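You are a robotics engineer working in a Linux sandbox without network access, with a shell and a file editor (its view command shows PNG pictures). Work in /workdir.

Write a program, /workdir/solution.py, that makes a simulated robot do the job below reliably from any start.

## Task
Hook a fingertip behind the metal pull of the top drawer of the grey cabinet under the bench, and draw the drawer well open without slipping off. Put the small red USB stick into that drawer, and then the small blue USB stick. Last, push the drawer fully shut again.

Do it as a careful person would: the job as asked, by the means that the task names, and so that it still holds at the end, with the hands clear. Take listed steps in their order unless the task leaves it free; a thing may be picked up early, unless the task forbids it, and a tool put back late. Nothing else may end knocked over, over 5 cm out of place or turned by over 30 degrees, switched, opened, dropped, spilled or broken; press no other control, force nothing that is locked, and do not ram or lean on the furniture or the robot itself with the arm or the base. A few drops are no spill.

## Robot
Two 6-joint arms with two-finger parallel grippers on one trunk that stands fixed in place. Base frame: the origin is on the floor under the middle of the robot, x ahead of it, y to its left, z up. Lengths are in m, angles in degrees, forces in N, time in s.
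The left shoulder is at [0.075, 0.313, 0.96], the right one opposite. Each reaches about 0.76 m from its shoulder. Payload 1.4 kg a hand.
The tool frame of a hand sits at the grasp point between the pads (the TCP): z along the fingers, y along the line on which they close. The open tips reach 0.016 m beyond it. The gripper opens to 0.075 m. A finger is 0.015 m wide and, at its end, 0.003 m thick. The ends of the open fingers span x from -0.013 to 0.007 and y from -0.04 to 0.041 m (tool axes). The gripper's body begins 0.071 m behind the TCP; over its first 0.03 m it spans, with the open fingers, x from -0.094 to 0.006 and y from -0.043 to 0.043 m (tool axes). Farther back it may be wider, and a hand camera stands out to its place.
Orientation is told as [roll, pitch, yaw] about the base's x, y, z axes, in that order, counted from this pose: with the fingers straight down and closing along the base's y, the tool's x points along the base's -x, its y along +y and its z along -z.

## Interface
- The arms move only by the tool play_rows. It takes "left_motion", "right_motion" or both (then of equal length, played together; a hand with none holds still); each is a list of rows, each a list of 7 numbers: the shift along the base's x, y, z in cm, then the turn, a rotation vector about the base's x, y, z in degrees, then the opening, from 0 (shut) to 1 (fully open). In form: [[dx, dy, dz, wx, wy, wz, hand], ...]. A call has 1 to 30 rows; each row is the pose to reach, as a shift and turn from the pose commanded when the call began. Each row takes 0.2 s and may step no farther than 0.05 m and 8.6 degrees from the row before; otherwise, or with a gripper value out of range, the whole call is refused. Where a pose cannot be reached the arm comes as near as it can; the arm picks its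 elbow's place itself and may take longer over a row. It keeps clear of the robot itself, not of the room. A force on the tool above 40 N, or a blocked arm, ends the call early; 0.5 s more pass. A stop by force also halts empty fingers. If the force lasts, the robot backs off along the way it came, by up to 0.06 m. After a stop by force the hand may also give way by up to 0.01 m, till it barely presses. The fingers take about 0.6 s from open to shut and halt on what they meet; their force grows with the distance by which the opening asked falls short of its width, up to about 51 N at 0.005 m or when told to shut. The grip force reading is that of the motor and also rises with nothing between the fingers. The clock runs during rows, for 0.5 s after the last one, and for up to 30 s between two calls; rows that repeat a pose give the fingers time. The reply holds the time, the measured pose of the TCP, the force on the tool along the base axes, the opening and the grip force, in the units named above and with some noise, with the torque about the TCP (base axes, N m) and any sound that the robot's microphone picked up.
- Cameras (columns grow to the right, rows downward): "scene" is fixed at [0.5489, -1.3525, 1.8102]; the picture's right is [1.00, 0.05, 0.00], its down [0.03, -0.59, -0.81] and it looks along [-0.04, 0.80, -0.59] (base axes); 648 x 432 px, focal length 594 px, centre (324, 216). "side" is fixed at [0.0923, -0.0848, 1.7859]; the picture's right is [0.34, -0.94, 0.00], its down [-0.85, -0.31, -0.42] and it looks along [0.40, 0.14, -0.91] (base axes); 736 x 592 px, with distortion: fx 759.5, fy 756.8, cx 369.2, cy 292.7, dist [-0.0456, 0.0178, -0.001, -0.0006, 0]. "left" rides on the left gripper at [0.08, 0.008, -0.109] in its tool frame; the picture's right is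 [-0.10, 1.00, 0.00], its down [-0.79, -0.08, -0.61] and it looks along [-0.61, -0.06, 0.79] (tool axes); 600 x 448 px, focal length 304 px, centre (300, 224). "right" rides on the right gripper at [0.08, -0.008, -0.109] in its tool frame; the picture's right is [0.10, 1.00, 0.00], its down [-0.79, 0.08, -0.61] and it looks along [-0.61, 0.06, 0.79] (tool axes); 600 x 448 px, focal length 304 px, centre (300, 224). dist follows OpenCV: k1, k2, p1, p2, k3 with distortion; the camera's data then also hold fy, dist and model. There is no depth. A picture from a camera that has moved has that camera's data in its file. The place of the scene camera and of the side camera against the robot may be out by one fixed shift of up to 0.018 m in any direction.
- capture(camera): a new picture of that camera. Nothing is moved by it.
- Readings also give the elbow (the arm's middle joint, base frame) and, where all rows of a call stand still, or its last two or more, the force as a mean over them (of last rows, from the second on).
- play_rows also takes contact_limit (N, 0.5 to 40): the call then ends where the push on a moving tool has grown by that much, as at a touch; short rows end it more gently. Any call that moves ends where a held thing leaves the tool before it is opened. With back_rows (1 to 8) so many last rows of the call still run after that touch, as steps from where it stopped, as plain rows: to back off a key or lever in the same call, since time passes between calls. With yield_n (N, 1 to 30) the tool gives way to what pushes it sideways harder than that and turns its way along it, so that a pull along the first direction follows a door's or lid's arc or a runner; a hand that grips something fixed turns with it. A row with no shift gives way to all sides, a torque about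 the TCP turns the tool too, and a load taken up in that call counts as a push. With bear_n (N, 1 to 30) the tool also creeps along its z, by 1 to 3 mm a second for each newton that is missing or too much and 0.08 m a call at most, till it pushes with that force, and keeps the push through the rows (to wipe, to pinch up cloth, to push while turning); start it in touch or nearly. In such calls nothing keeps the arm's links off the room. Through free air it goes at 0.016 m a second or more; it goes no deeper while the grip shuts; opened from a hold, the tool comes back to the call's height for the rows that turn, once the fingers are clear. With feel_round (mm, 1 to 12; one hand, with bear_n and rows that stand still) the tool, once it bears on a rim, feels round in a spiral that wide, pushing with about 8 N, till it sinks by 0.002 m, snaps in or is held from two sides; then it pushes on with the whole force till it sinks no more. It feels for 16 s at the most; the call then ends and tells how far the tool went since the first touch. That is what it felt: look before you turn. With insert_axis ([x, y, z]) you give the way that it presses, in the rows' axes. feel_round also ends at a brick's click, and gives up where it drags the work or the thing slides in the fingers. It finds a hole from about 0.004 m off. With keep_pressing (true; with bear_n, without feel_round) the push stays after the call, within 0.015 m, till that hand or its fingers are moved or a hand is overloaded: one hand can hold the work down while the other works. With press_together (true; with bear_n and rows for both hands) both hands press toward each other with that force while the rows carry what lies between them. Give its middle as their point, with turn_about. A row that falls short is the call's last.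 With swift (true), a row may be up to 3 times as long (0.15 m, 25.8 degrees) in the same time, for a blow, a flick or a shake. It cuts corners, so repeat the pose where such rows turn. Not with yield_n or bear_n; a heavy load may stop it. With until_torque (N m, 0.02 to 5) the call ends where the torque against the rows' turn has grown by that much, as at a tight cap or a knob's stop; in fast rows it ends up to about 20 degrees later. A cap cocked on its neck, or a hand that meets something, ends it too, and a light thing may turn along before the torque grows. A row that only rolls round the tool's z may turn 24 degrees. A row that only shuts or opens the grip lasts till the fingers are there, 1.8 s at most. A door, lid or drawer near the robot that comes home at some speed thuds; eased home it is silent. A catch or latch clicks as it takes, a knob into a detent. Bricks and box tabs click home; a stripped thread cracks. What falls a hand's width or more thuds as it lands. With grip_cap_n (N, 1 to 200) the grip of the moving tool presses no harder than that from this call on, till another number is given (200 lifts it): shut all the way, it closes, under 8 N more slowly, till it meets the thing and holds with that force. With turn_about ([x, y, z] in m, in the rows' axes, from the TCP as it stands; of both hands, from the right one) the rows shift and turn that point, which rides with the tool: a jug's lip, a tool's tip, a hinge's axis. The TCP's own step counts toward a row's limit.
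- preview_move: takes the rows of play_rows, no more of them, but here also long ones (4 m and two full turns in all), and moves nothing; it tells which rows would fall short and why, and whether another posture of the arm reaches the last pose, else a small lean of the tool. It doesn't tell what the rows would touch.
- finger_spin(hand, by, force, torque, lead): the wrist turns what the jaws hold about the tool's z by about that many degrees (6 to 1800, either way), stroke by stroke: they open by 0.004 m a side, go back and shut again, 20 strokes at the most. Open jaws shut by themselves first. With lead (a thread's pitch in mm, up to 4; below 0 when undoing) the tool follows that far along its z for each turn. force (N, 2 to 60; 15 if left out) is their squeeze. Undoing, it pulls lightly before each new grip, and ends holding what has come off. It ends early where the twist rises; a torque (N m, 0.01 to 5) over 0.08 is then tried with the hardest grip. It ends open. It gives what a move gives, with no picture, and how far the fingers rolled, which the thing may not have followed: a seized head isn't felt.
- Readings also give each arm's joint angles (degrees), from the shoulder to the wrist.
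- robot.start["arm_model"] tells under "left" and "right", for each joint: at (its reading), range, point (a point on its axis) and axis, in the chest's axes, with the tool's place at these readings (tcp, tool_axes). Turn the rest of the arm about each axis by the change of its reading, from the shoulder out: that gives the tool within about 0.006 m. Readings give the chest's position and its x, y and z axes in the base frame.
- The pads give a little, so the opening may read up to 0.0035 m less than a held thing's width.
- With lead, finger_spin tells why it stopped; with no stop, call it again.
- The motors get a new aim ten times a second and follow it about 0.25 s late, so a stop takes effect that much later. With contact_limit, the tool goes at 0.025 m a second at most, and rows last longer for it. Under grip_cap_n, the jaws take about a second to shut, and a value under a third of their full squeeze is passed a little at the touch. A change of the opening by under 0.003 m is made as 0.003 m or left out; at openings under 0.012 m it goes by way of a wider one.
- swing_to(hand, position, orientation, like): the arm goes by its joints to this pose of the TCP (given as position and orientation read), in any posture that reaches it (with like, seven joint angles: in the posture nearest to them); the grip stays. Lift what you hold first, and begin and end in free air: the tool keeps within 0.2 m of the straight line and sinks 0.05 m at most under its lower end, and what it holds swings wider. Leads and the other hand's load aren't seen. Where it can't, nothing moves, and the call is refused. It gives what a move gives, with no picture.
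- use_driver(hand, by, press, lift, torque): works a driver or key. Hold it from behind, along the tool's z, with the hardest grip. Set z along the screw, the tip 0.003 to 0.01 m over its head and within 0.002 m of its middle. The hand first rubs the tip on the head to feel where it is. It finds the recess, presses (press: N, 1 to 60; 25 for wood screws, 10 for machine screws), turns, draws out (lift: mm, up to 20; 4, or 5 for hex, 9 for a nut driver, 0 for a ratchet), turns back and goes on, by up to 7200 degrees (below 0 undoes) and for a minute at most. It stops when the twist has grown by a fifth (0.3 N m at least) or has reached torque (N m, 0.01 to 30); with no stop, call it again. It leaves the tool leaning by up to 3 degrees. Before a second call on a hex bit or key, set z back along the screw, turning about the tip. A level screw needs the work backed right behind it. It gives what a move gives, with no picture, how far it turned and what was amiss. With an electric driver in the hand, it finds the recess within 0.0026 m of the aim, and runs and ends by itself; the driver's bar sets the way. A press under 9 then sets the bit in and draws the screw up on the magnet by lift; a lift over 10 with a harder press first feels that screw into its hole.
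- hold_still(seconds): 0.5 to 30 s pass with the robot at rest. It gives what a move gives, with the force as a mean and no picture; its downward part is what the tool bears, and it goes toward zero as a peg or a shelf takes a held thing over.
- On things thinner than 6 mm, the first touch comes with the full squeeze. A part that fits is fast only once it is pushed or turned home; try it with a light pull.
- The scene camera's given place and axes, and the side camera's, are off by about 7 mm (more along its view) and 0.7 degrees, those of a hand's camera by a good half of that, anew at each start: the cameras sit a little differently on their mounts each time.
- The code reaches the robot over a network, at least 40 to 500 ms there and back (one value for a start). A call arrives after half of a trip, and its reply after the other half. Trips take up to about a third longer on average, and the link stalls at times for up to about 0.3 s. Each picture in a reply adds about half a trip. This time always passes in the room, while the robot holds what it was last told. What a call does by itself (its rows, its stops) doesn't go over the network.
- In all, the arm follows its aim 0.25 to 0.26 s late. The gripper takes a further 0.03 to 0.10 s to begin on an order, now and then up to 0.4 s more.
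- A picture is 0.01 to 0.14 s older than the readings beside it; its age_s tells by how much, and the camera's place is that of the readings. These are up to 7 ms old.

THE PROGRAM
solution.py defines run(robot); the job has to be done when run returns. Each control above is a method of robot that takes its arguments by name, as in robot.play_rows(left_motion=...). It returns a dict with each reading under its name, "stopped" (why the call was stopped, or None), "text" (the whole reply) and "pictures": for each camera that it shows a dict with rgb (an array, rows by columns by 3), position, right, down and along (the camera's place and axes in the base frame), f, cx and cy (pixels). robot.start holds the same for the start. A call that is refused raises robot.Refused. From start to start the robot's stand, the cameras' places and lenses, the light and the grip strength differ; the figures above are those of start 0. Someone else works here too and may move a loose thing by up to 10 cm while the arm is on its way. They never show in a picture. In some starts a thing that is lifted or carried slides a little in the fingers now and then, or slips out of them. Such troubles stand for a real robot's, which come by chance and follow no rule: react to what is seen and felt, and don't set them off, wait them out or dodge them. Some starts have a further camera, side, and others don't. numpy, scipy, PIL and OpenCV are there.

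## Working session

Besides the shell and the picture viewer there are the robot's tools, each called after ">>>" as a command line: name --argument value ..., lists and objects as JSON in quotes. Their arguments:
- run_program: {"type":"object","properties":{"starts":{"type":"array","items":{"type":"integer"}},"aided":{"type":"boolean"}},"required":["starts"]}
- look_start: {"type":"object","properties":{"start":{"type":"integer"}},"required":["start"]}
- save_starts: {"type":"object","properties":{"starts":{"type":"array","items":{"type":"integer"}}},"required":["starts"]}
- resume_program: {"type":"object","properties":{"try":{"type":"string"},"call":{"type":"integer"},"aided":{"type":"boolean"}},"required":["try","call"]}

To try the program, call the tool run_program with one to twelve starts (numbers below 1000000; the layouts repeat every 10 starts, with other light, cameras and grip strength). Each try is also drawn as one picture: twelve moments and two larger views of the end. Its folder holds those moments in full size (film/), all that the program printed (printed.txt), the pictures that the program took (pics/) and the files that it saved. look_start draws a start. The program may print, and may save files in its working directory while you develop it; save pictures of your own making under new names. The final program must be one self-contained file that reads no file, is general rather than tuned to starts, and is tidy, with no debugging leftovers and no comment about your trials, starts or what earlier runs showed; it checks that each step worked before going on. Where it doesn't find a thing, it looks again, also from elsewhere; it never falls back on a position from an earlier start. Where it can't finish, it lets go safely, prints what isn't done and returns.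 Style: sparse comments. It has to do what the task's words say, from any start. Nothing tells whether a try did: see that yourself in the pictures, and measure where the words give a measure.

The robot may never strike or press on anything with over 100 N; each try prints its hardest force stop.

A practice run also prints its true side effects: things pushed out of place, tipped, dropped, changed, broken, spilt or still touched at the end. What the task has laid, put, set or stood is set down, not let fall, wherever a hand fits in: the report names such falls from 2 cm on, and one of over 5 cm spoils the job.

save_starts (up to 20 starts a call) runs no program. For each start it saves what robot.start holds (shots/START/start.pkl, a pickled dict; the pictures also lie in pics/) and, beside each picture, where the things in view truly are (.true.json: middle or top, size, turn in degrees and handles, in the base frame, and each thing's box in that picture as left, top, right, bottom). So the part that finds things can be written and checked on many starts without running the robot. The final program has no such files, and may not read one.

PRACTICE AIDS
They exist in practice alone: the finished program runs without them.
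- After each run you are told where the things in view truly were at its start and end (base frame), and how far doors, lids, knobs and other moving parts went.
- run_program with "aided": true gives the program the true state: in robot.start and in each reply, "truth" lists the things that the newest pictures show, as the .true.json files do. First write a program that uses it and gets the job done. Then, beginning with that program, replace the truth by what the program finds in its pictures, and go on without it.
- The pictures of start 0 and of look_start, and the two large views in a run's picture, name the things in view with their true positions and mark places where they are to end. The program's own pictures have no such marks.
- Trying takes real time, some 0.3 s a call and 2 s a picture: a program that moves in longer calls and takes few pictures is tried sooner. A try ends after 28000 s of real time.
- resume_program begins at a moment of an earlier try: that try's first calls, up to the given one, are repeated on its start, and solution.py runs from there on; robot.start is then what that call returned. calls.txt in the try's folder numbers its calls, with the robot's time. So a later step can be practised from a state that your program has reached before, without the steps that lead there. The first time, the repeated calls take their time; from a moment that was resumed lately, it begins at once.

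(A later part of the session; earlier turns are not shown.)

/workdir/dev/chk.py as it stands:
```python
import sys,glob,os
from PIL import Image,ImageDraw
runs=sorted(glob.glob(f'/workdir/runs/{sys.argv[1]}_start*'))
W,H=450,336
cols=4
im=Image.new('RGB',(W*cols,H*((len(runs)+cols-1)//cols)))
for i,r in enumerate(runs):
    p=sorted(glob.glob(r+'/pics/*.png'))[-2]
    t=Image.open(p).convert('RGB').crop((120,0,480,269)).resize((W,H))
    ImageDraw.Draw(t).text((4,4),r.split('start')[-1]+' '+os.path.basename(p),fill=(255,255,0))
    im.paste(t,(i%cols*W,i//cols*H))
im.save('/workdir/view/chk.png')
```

View /workdir/view/chk.png

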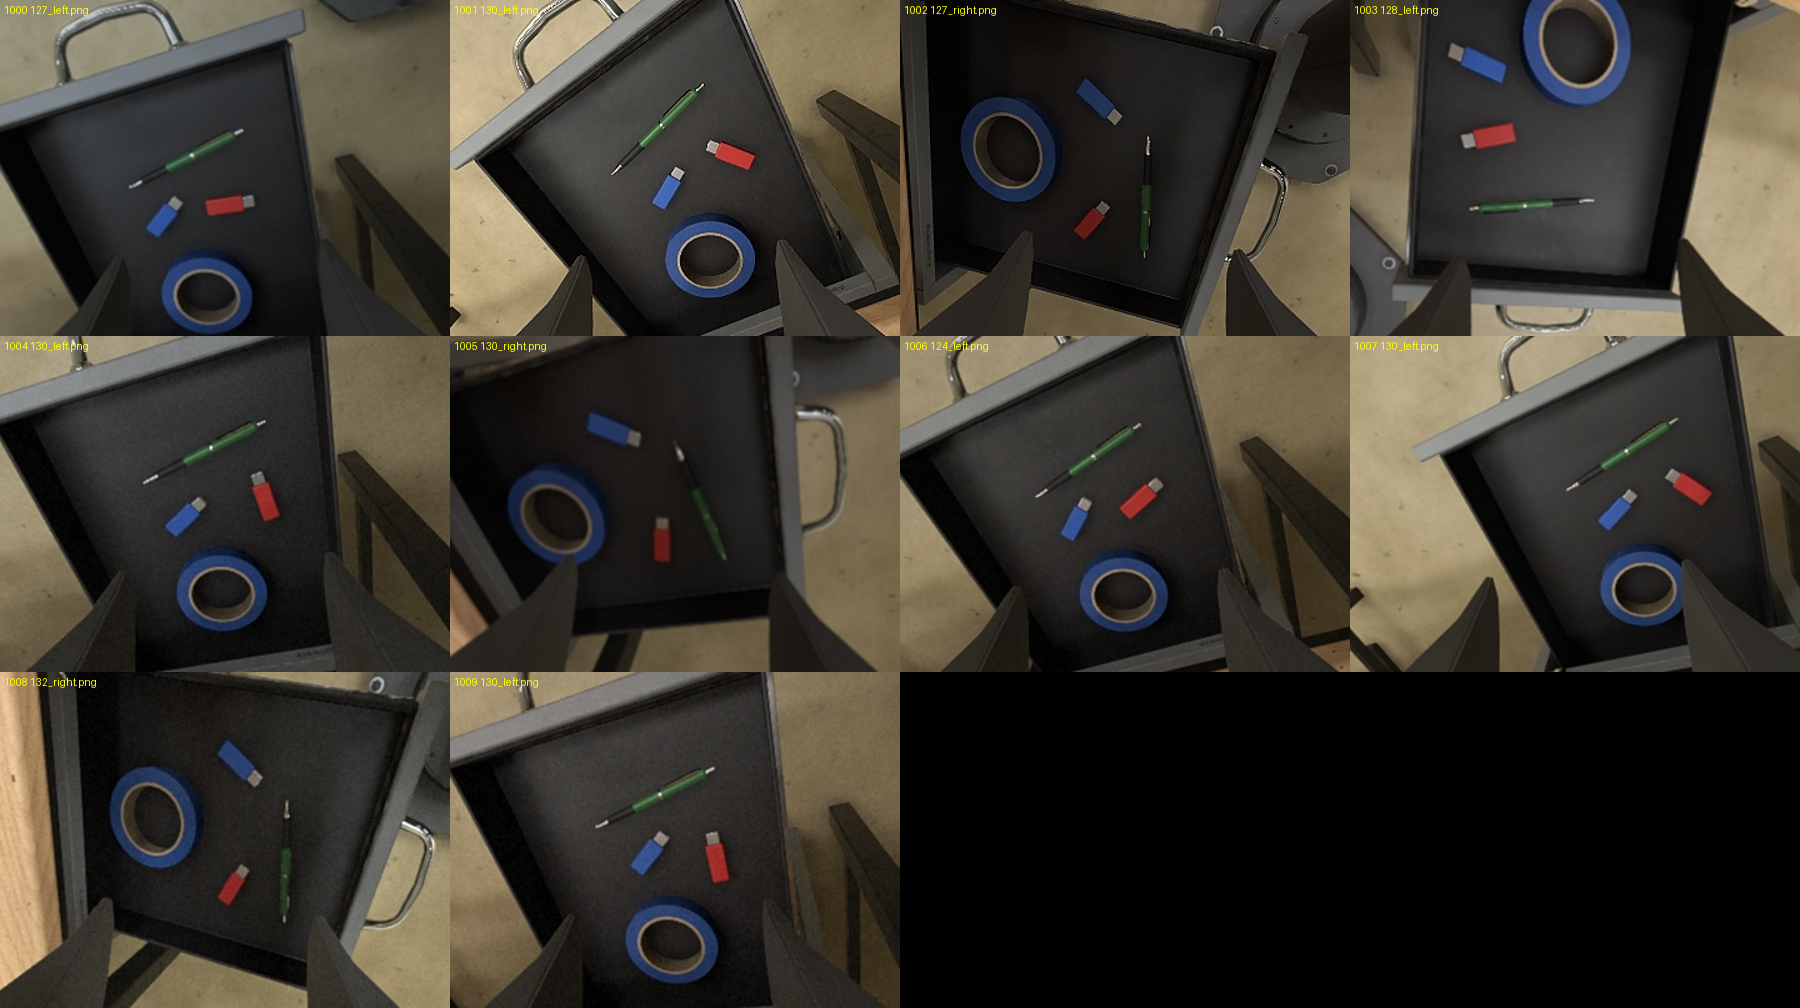

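View /workdir/runs/020_start1002/film.png

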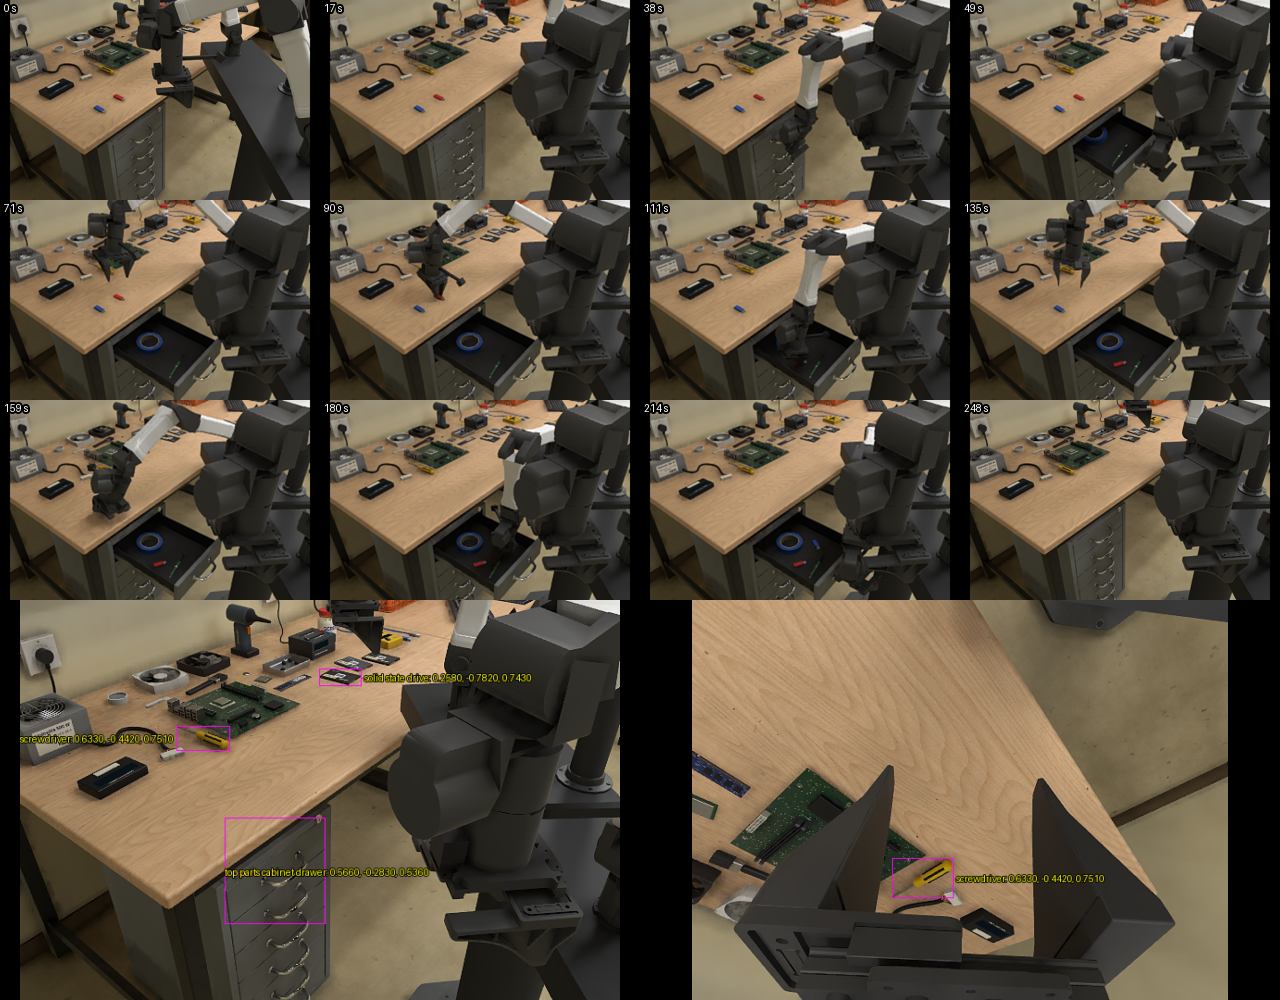

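>>> run_program --starts '[20311,48752,73903,105264,238815,391476,457027,562138,640999,718340,833551,976422]'

```text
start 20311: the program ran to its end; ended at 281 s after 119 calls; force stops 0; side effects: none; picture: runs/021_start20311/film.png
truly, at the start (base frame, m): top parts cabinet drawer middle [0.707, 0.212, 0.536], slid to 0.0 (shut 0.0, open 0.375); usb stick middle [0.612, 0.188, 0.744], turned -45.0 degrees; usb stick middle [0.541, 0.258, 0.744], turned -45.0 degrees; supply tester middle [0.7, 0.445, 0.751], turned -41.0 degrees
truly, at the end (base frame, m): top parts cabinet drawer middle [0.707, 0.212, 0.536], slid to -0.0 (shut 0.0, open 0.375); usb stick middle [0.661, 0.284, 0.52], turned -8.0 degrees; usb stick middle [0.721, 0.224, 0.52], turned -105.0 degrees
truly, parts that move: top parts cabinet drawer slides from 0 (shut) to 375 (open) mm: 0 at the start, 0 to 315.1 on the way, -0 at the end; second parts cabinet drawer slides from 0 (shut) to 375 (open) mm: 0 at the start, 0 to 0 on the way, 0 at the end; third parts cabinet drawer slides from 0 (shut) to 375 (open) mm: 0 at the start, 0 to 0 on the way, 0 at the end; fourth parts cabinet drawer slides from 0 (shut) to 375 (open) mm: 0 at the start, 0 to 0 on the way, 0 at the end; fifth parts cabinet drawer slides from 0 (shut) to 375 (open) mm: 0 at the start, 0 to 0 on the way, 0 at the end
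Done: find the cabinet
Done: open the top drawer
Done: put the red stick in
Done: put the blue stick in
Done: shut the drawer

start 48752: the program ran to its end; ended at 279 s after 123 calls; force stops 0; side effects: none; picture: runs/021_start48752/film.png
truly, at the start (base frame, m): top parts cabinet drawer middle [0.566, -0.283, 0.536], slid to 0.0 (shut 0.0, open 0.375); usb stick middle [0.541, -0.188, 0.744], turned -135.0 degrees; usb stick middle [0.612, -0.117, 0.744], turned -135.0 degrees; solid state drive middle [0.258, -0.782, 0.743], turned -130.0 degrees; memory stick middle [0.396, -0.757, 0.742], turned -135.0 degrees; coin cell middle [0.503, -0.532, 0.752], turned -135.0 degrees; thumb screw middle [0.42, -0.839, 0.75], turned 155.0 degrees; processor middle [0.481, -0.792, 0.742], turned -123.0 degrees; solid state drive middle [0.203, -0.879, 0.743], turned -141.0 degrees; spare motherboard middle [0.559, -0.604, 0.76], turned -135.0 degrees; processor middle [0.59, -0.626, 0.753], turned -135.0 degrees; screw tray middle [0.408, -0.872, 0.751], turned -135.0 degrees; thumb screw middle [0.379, -0.895, 0.75], turned -110.0 degrees; thumb screw middle [0.415, -0.896, 0.752], turned -135.0 degrees; screwdriver middle [0.633, -0.442, 0.751], turned -133.0 degrees; coin cell middle [0.53, -0.841, 0.742], turned -135.0 degrees
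truly, at the end (base frame, m): top parts cabinet drawer middle [0.566, -0.283, 0.536], slid to -0.0 (shut 0.0, open 0.375); usb stick middle [0.618, -0.254, 0.52], turned -75.0 degrees; usb stick middle [0.538, -0.36, 0.52], turned -165.0 degrees; coin cell middle [0.503, -0.532, 0.752], turned -135.0 degrees; screwdriver middle [0.633, -0.442, 0.751], turned -133.0 degrees; solid state drive middle [0.258, -0.782, 0.743], turned -130.0 degrees
truly, parts that move: top parts cabinet drawer slides from 0 (shut) to 375 (open) mm: 0 at the start, 0 to 315.5 on the way, -0 at the end; second parts cabinet drawer slides from 0 (shut) to 375 (open) mm: 0 at the start, 0 to 0 on the way, 0 at the end; third parts cabinet drawer slides from 0 (shut) to 375 (open) mm: 0 at the start, 0 to 0 on the way, 0 at the end; fourth parts cabinet drawer slides from 0 (shut) to 375 (open) mm: 0 at the start, 0 to 0 on the way, 0 at the end; fifth parts cabinet drawer slides from 0 (shut) to 375 (open) mm: 0 at the start, 0 to 0 on the way, 0 at the end
Done: find the cabinet
Done: open the top drawer
Done: put the red stick in
Done: put the blue stick in
Done: shut the drawer

start 73903: the program ran to its end; ended at 287 s after 126 calls; force stops 0; side effects: none; picture: runs/021_start73903/film.png
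truly, at the start (base frame, m): top parts cabinet drawer middle [0.743, 0.177, 0.536], slid to 0.0 (shut 0.0, open 0.375); usb stick middle [0.647, 0.152, 0.744], turned -45.0 degrees; usb stick middle [0.577, 0.223, 0.744], turned -45.0 degrees
truly, at the end (base frame, m): top parts cabinet drawer middle [0.743, 0.177, 0.536], slid to -0.0 (shut 0.0, open 0.375); usb stick middle [0.671, 0.23, 0.52], turned -120.0 degrees
truly, parts that move: top parts cabinet drawer slides from 0 (shut) to 375 (open) mm: 0 at the start, 0 to 311.7 on the way, -0 at the end; second parts cabinet drawer slides from 0 (shut) to 375 (open) mm: 0 at the start, 0 to 0 on the way, 0 at the end; third parts cabinet drawer slides from 0 (shut) to 375 (open) mm: 0 at the start, 0 to 0 on the way, 0 at the end; fourth parts cabinet drawer slides from 0 (shut) to 375 (open) mm: 0 at the start, 0 to 0 on the way, 0 at the end; fifth parts cabinet drawer slides from 0 (shut) to 375 (open) mm: 0 at the start, 0 to 0 on the way, 0 at the end
Done: find the cabinet
Done: open the top drawer
Done: put the red stick in
Done: put the blue stick in
Done: shut the drawer

start 105264: the program ran to its end; ended at 262 s after 119 calls; force stops 0; side effects: none; picture: runs/021_start105264/film.png
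truly, at the start (base frame, m): top parts cabinet drawer middle [0.707, 0.213, 0.536], slid to 0.0 (shut 0.0, open 0.375); usb stick middle [0.612, 0.188, 0.744], turned -45.0 degrees; usb stick middle [0.541, 0.259, 0.744], turned -45.0 degrees
truly, at the end (base frame, m): top parts cabinet drawer middle [0.707, 0.213, 0.536], slid to -0.0 (shut 0.0, open 0.375); usb stick middle [0.683, 0.28, 0.52], turned -52.0 degrees; usb stick middle [0.729, 0.211, 0.52], turned -106.0 degrees
truly, parts that move: top parts cabinet drawer slides from 0 (shut) to 375 (open) mm: 0 at the start, 0 to 313 on the way, -0 at the end; second parts cabinet drawer slides from 0 (shut) to 375 (open) mm: 0 at the start, 0 to 0 on the way, 0 at the end; third parts cabinet drawer slides from 0 (shut) to 375 (open) mm: 0 at the start, 0 to 0 on the way, 0 at the end; fourth parts cabinet drawer slides from 0 (shut) to 375 (open) mm: 0 at the start, 0 to 0 on the way, 0 at the end; fifth parts cabinet drawer slides from 0 (shut) to 375 (open) mm: 0 at the start, 0 to 0 on the way, 0 at the end
Done: find the cabinet
Done: open the top drawer
Done: put the red stick in
Done: put the blue stick in
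Done: shut the drawer

start 238815: the program ran to its end; ended at 271 s after 121 calls; force stops 0; side effects: none; picture: runs/021_start238815/film.png
truly, at the start (base frame, m): top parts cabinet drawer middle [0.566, -0.283, 0.536], slid to 0.0 (shut 0.0, open 0.375); usb stick middle [0.541, -0.188, 0.744], turned -135.0 degrees; usb stick middle [0.612, -0.117, 0.744], turned -135.0 degrees; screwdriver middle [0.633, -0.442, 0.751], turned -133.0 degrees; coin cell middle [0.503, -0.532, 0.752], turned -135.0 degrees; wide supply plug middle [0.694, -0.375, 0.745], turned -150.0 degrees; spare motherboard middle [0.559, -0.604, 0.76], turned -135.0 degrees; processor middle [0.59, -0.626, 0.753], turned -135.0 degrees; supply tester middle [0.799, -0.276, 0.751], turned -131.0 degrees
truly, at the end (base frame, m): top parts cabinet drawer middle [0.566, -0.283, 0.536], slid to -0.0 (shut 0.0, open 0.375); usb stick middle [0.602, -0.266, 0.52], turned -60.0 degrees; usb stick middle [0.537, -0.356, 0.52], turned -166.0 degrees; coin cell middle [0.503, -0.532, 0.752], turned -135.0 degrees; screwdriver middle [0.633, -0.442, 0.751], turned -133.0 degrees
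truly, parts that move: top parts cabinet drawer slides from 0 (shut) to 375 (open) mm: 0 at the start, 0 to 310.6 on the way, -0 at the end; second parts cabinet drawer slides from 0 (shut) to 375 (open) mm: 0 at the start, 0 to 0 on the way, 0 at the end; third parts cabinet drawer slides from 0 (shut) to 375 (open) mm: 0 at the start, 0 to 0 on the way, 0 at the end; fourth parts cabinet drawer slides from 0 (shut) to 375 (open) mm: 0 at the start, 0 to 0 on the way, 0 at the end; fifth parts cabinet drawer slides from 0 (shut) to 375 (open) mm: 0 at the start, 0 to 0 on the way, 0 at the end
Done: find the cabinet
Done: open the top drawer
Done: put the red stick in
Done: put the blue stick in
Done: shut the drawer

start 391476: the program ran to its end; ended at 246 s after 119 calls; force stops 0; side effects: none; picture: runs/021_start391476/film.png
truly, at the start (base frame, m): top parts cabinet drawer middle [0.743, 0.177, 0.536], slid to 0.0 (shut 0.0, open 0.375); usb stick middle [0.647, 0.153, 0.744], turned -45.0 degrees; usb stick middle [0.577, 0.223, 0.744], turned -45.0 degrees
truly, at the end (base frame, m): top parts cabinet drawer middle [0.743, 0.177, 0.536], slid to -0.0 (shut 0.0, open 0.375); usb stick middle [0.702, 0.232, 0.52], turned -114.0 degrees; usb stick middle [0.764, 0.171, 0.52], turned -101.0 degrees
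truly, parts that move: top parts cabinet drawer slides from 0 (shut) to 375 (open) mm: 0 at the start, 0 to 308.9 on the way, -0 at the end; second parts cabinet drawer slides from 0 (shut) to 375 (open) mm: 0 at the start, 0 to 0 on the way, 0 at the end; third parts cabinet drawer slides from 0 (shut) to 375 (open) mm: 0 at the start, 0 to 0 on the way, 0 at the end; fourth parts cabinet drawer slides from 0 (shut) to 375 (open) mm: 0 at the start, 0 to 0 on the way, 0 at the end; fifth parts cabinet drawer slides from 0 (shut) to 375 (open) mm: 0 at the start, 0 to 0 on the way, 0 at the end
Done: find the cabinet
Done: open the top drawer
Done: put the red stick in
Done: put the blue stick in
Done: shut the drawer

start 457027: the program ran to its end; ended at 288 s after 120 calls; force stops 0; side effects: none; picture: runs/021_start457027/film.png
truly, at the start (base frame, m): top parts cabinet drawer middle [0.707, 0.212, 0.536], slid to 0.0 (shut 0.0, open 0.375); usb stick middle [0.612, 0.188, 0.744], turned -45.0 degrees; usb stick middle [0.541, 0.258, 0.744], turned -45.0 degrees
truly, at the end (base frame, m): top parts cabinet drawer middle [0.707, 0.212, 0.536], slid to -0.0 (shut 0.0, open 0.375); usb stick middle [0.656, 0.284, 0.52], turned -6.0 degrees; usb stick middle [0.718, 0.225, 0.52], turned -105.0 degrees
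truly, parts that move: top parts cabinet drawer slides from 0 (shut) to 375 (open) mm: 0 at the start, 0 to 314.4 on the way, -0 at the end; second parts cabinet drawer slides from 0 (shut) to 375 (open) mm: 0 at the start, 0 to 0 on the way, 0 at the end; third parts cabinet drawer slides from 0 (shut) to 375 (open) mm: 0 at the start, 0 to 0 on the way, 0 at the end; fourth parts cabinet drawer slides from 0 (shut) to 375 (open) mm: 0 at the start, 0 to 0 on the way, 0 at the end; fifth parts cabinet drawer slides from 0 (shut) to 375 (open) mm: 0 at the start, 0 to 0 on the way, 0 at the end
Done: find the cabinet
Done: open the top drawer
Done: put the red stick in
Done: put the blue stick in
Done: shut the drawer

start 562138: the program ran to its end; ended at 262 s after 122 calls; force stops 0; side effects: none; picture: runs/021_start562138/film.png
truly, at the start (base frame, m): top parts cabinet drawer middle [0.566, -0.283, 0.536], slid to 0.0 (shut 0.0, open 0.375); usb stick middle [0.541, -0.188, 0.744], turned -135.0 degrees; usb stick middle [0.612, -0.117, 0.744], turned -135.0 degrees; screwdriver middle [0.633, -0.442, 0.751], turned -133.0 degrees; coin cell middle [0.503, -0.532, 0.752], turned -135.0 degrees
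truly, at the end (base frame, m): top parts cabinet drawer middle [0.566, -0.283, 0.536], slid to -0.0 (shut 0.0, open 0.375); usb stick middle [0.552, -0.344, 0.52], turned 144.0 degrees; usb stick middle [0.637, -0.253, 0.52], turned -122.0 degrees; coin cell middle [0.503, -0.532, 0.752], turned -135.0 degrees; screwdriver middle [0.633, -0.442, 0.751], turned -133.0 degrees; solid state drive middle [0.258, -0.782, 0.743], turned -130.0 degrees
truly, parts that move: top parts cabinet drawer slides from 0 (shut) to 375 (open) mm: 0 at the start, 0 to 310.9 on the way, -0 at the end; second parts cabinet drawer slides from 0 (shut) to 375 (open) mm: 0 at the start, 0 to 0 on the way, 0 at the end; third parts cabinet drawer slides from 0 (shut) to 375 (open) mm: 0 at the start, 0 to 0 on the way, 0 at the end; fourth parts cabinet drawer slides from 0 (shut) to 375 (open) mm: 0 at the start, 0 to 0 on the way, 0 at the end; fifth parts cabinet drawer slides from 0 (shut) to 375 (open) mm: 0 at the start, 0 to 0 on the way, 0 at the end
Done: find the cabinet
Done: open the top drawer
Done: put the red stick in
Done: put the blue stick in
Done: shut the drawer

start 640999: the program ran to its end; ended at 256 s after 119 calls; force stops 0; side effects: none; picture: runs/021_start640999/film.png
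truly, at the start (base frame, m): top parts cabinet drawer middle [0.743, 0.177, 0.536], slid to 0.0 (shut 0.0, open 0.375); usb stick middle [0.647, 0.153, 0.744], turned -45.0 degrees; usb stick middle [0.577, 0.223, 0.744], turned -45.0 degrees
truly, at the end (base frame, m): top parts cabinet drawer middle [0.743, 0.177, 0.536], slid to -0.0 (shut 0.0, open 0.375); usb stick middle [0.71, 0.25, 0.52], turned -45.0 degrees; usb stick middle [0.768, 0.174, 0.52], turned -100.0 degrees
truly, parts that move: top parts cabinet drawer slides from 0 (shut) to 375 (open) mm: 0 at the start, 0 to 313.7 on the way, -0 at the end; second parts cabinet drawer slides from 0 (shut) to 375 (open) mm: 0 at the start, 0 to 0 on the way, 0 at the end; third parts cabinet drawer slides from 0 (shut) to 375 (open) mm: 0 at the start, 0 to 0 on the way, 0 at the end; fourth parts cabinet drawer slides from 0 (shut) to 375 (open) mm: 0 at the start, 0 to 0 on the way, 0 at the end; fifth parts cabinet drawer slides from 0 (shut) to 375 (open) mm: 0 at the start, 0 to 0 on the way, 0 at the end
Done: find the cabinet
Done: open the top drawer
Done: put the red stick in
Done: put the blue stick in
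Done: shut the drawer

start 718340: the program ran to its end; ended at 238 s after 120 calls; force stops 0; side effects: none; picture: runs/021_start718340/film.png
truly, at the start (base frame, m): top parts cabinet drawer middle [0.743, 0.177, 0.536], slid to 0.0 (shut 0.0, open 0.375); usb stick middle [0.647, 0.152, 0.744], turned -45.0 degrees; usb stick middle [0.577, 0.223, 0.744], turned -45.0 degrees
truly, at the end (base frame, m): top parts cabinet drawer middle [0.743, 0.177, 0.536], slid to -0.0 (shut 0.0, open 0.375); usb stick middle [0.708, 0.228, 0.52], turned -113.0 degrees; usb stick middle [0.718, 0.284, 0.52], turned -116.0 degrees
truly, parts that move: top parts cabinet drawer slides from 0 (shut) to 375 (open) mm: 0 at the start, 0 to 308.4 on the way, -0 at the end; second parts cabinet drawer slides from 0 (shut) to 375 (open) mm: 0 at the start, 0 to 0 on the way, 0 at the end; third parts cabinet drawer slides from 0 (shut) to 375 (open) mm: 0 at the start, 0 to 0 on the way, 0 at the end; fourth parts cabinet drawer slides from 0 (shut) to 375 (open) mm: 0 at the start, 0 to 0 on the way, 0 at the end; fifth parts cabinet drawer slides from 0 (shut) to 375 (open) mm: 0 at the start, 0 to 0 on the way, 0 at the end
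Done: find the cabinet
Done: open the top drawer
Done: put the red stick in
Done: put the blue stick in
Done: shut the drawer

start 833551: the program ran to its end; ended at 254 s after 119 calls; force stops 0; side effects: none; picture: runs/021_start833551/film.png
truly, at the start (base frame, m): top parts cabinet drawer middle [0.707, 0.213, 0.536], slid to 0.0 (shut 0.0, open 0.375); usb stick middle [0.612, 0.188, 0.744], turned -45.0 degrees; usb stick middle [0.541, 0.259, 0.744], turned -45.0 degrees; supply tester middle [0.7, 0.446, 0.751], turned -41.0 degrees; wide supply plug middle [0.799, 0.341, 0.745], turned -60.0 degrees
truly, at the end (base frame, m): top parts cabinet drawer middle [0.707, 0.213, 0.536], slid to -0.0 (shut 0.0, open 0.375); usb stick middle [0.671, 0.274, 0.52], turned -5.0 degrees; usb stick middle [0.727, 0.231, 0.52], turned -164.0 degrees
truly, parts that move: top parts cabinet drawer slides from 0 (shut) to 375 (open) mm: 0 at the start, 0 to 316.2 on the way, -0 at the end; second parts cabinet drawer slides from 0 (shut) to 375 (open) mm: 0 at the start, 0 to 0 on the way, 0 at the end; third parts cabinet drawer slides from 0 (shut) to 375 (open) mm: 0 at the start, 0 to 0 on the way, 0 at the end; fourth parts cabinet drawer slides from 0 (shut) to 375 (open) mm: 0 at the start, 0 to 0 on the way, 0 at the end; fifth parts cabinet drawer slides from 0 (shut) to 375 (open) mm: 0 at the start, 0 to 0 on the way, 0 at the end
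Done: find the cabinet
Done: open the top drawer
Done: put the red stick in
Done: put the blue stick in
Done: shut the drawer

start 976422: the program ran to its end; ended at 299 s after 123 calls; force stops 0; side effects: none; picture: runs/021_start976422/film.png
truly, at the start (base frame, m): top parts cabinet drawer middle [0.566, -0.283, 0.536], slid to 0.0 (shut 0.0, open 0.375); usb stick middle [0.541, -0.188, 0.744], turned -135.0 degrees; usb stick middle [0.612, -0.117, 0.744], turned -135.0 degrees; coin cell middle [0.503, -0.532, 0.752], turned -135.0 degrees; screwdriver middle [0.633, -0.442, 0.751], turned -133.0 degrees
truly, at the end (base frame, m): top parts cabinet drawer middle [0.566, -0.283, 0.536], slid to -0.0 (shut 0.0, open 0.375); usb stick middle [0.617, -0.258, 0.52], turned -73.0 degrees; usb stick middle [0.541, -0.355, 0.52], turned 159.0 degrees; coin cell middle [0.503, -0.532, 0.752], turned -135.0 degrees; screwdriver middle [0.633, -0.442, 0.751], turned -133.0 degrees; solid state drive middle [0.258, -0.782, 0.743], turned -130.0 degrees
truly, parts that move: top parts cabinet drawer slides from 0 (shut) to 375 (open) mm: 0 at the start, 0 to 315.7 on the way, -0 at the end; second parts cabinet drawer slides from 0 (shut) to 375 (open) mm: 0 at the start, 0 to 0 on the way, 0 at the end; third parts cabinet drawer slides from 0 (shut) to 375 (open) mm: 0 at the start, 0 to 0 on the way, 0 at the end; fourth parts cabinet drawer slides from 0 (shut) to 375 (open) mm: 0 at the start, 0 to 0 on the way, 0 at the end; fifth parts cabinet drawer slides from 0 (shut) to 375 (open) mm: 0 at the start, 0 to 0 on the way, 0 at the end
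Done: find the cabinet
Done: open the top drawer
Done: put the red stick in
Done: put the blue stick in
Done: shut the drawer
```

```bash
cd /workdir && python dev/chk.py 021; cmp solution.py runs/021_start73903/solution.py && cmp solution.py runs/020_start1000/solution.py && echo same; cat runs/02[01]_start*/printed.txt | sort | uniq -c
```

```text
same
     22 Done: find the cabinet
     22 Done: open the top drawer
     22 Done: put the blue stick in
     22 Done: put the red stick in
     22 Done: shut the drawer
```

View /workdir/view/chk.png

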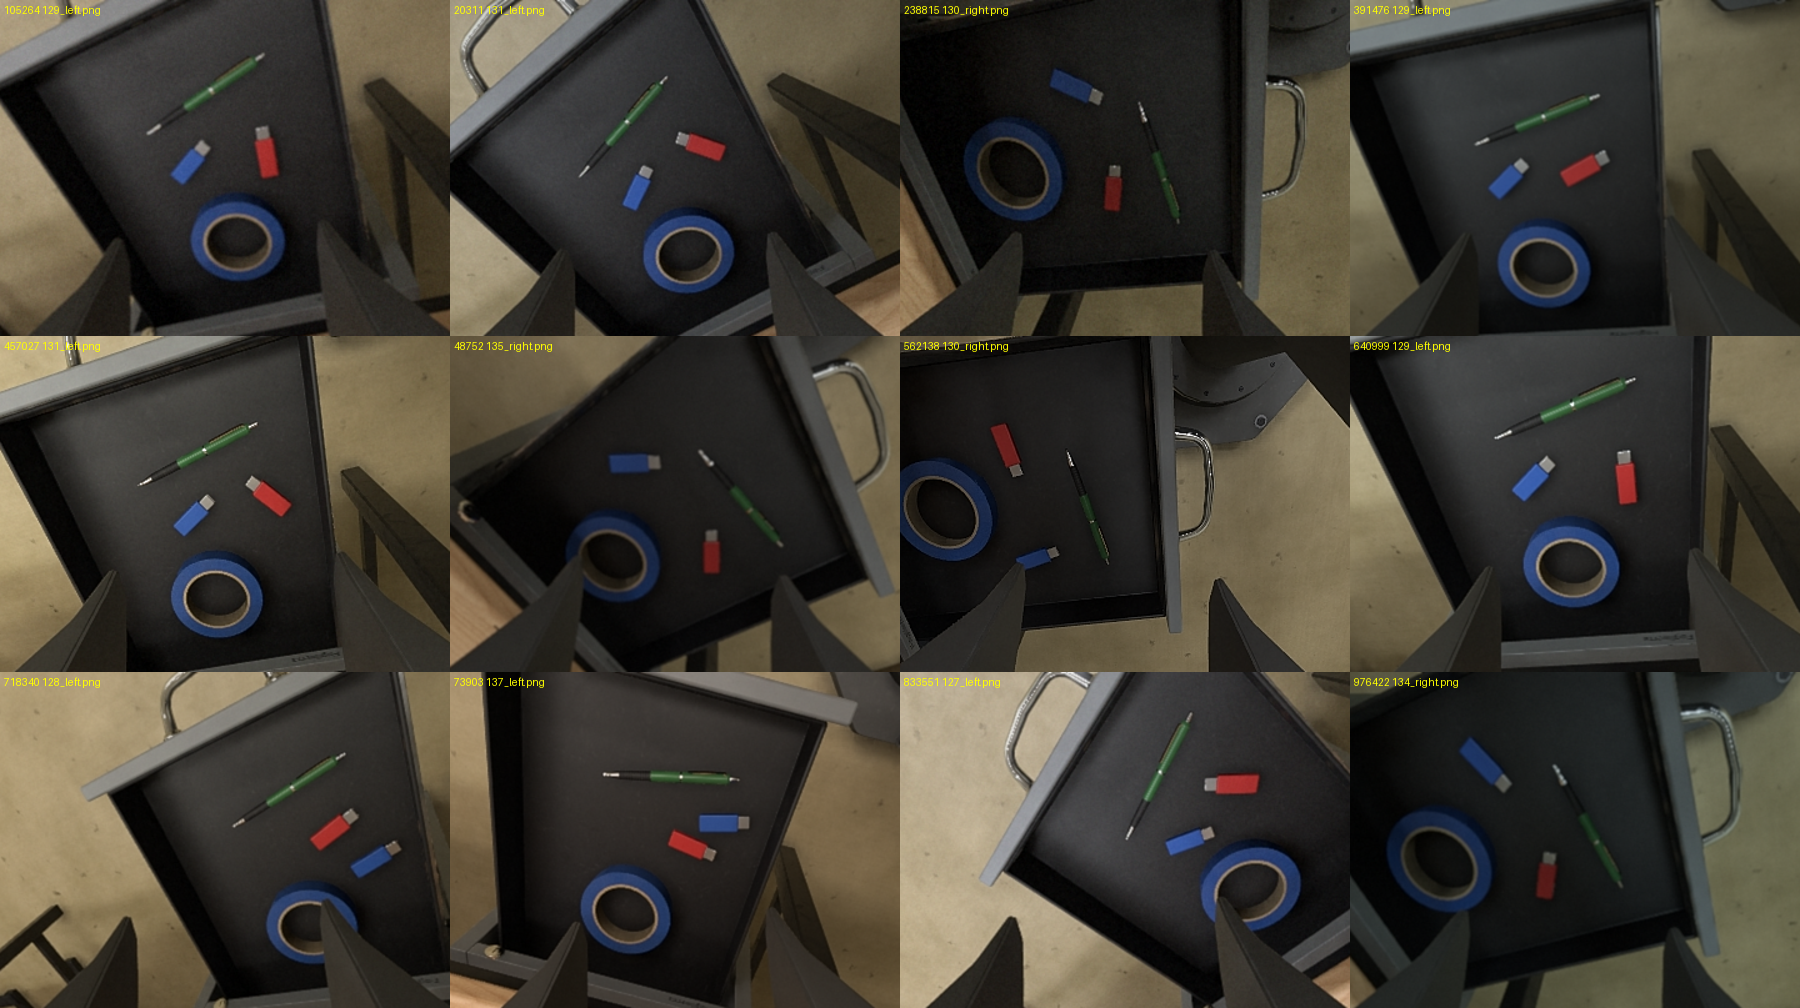

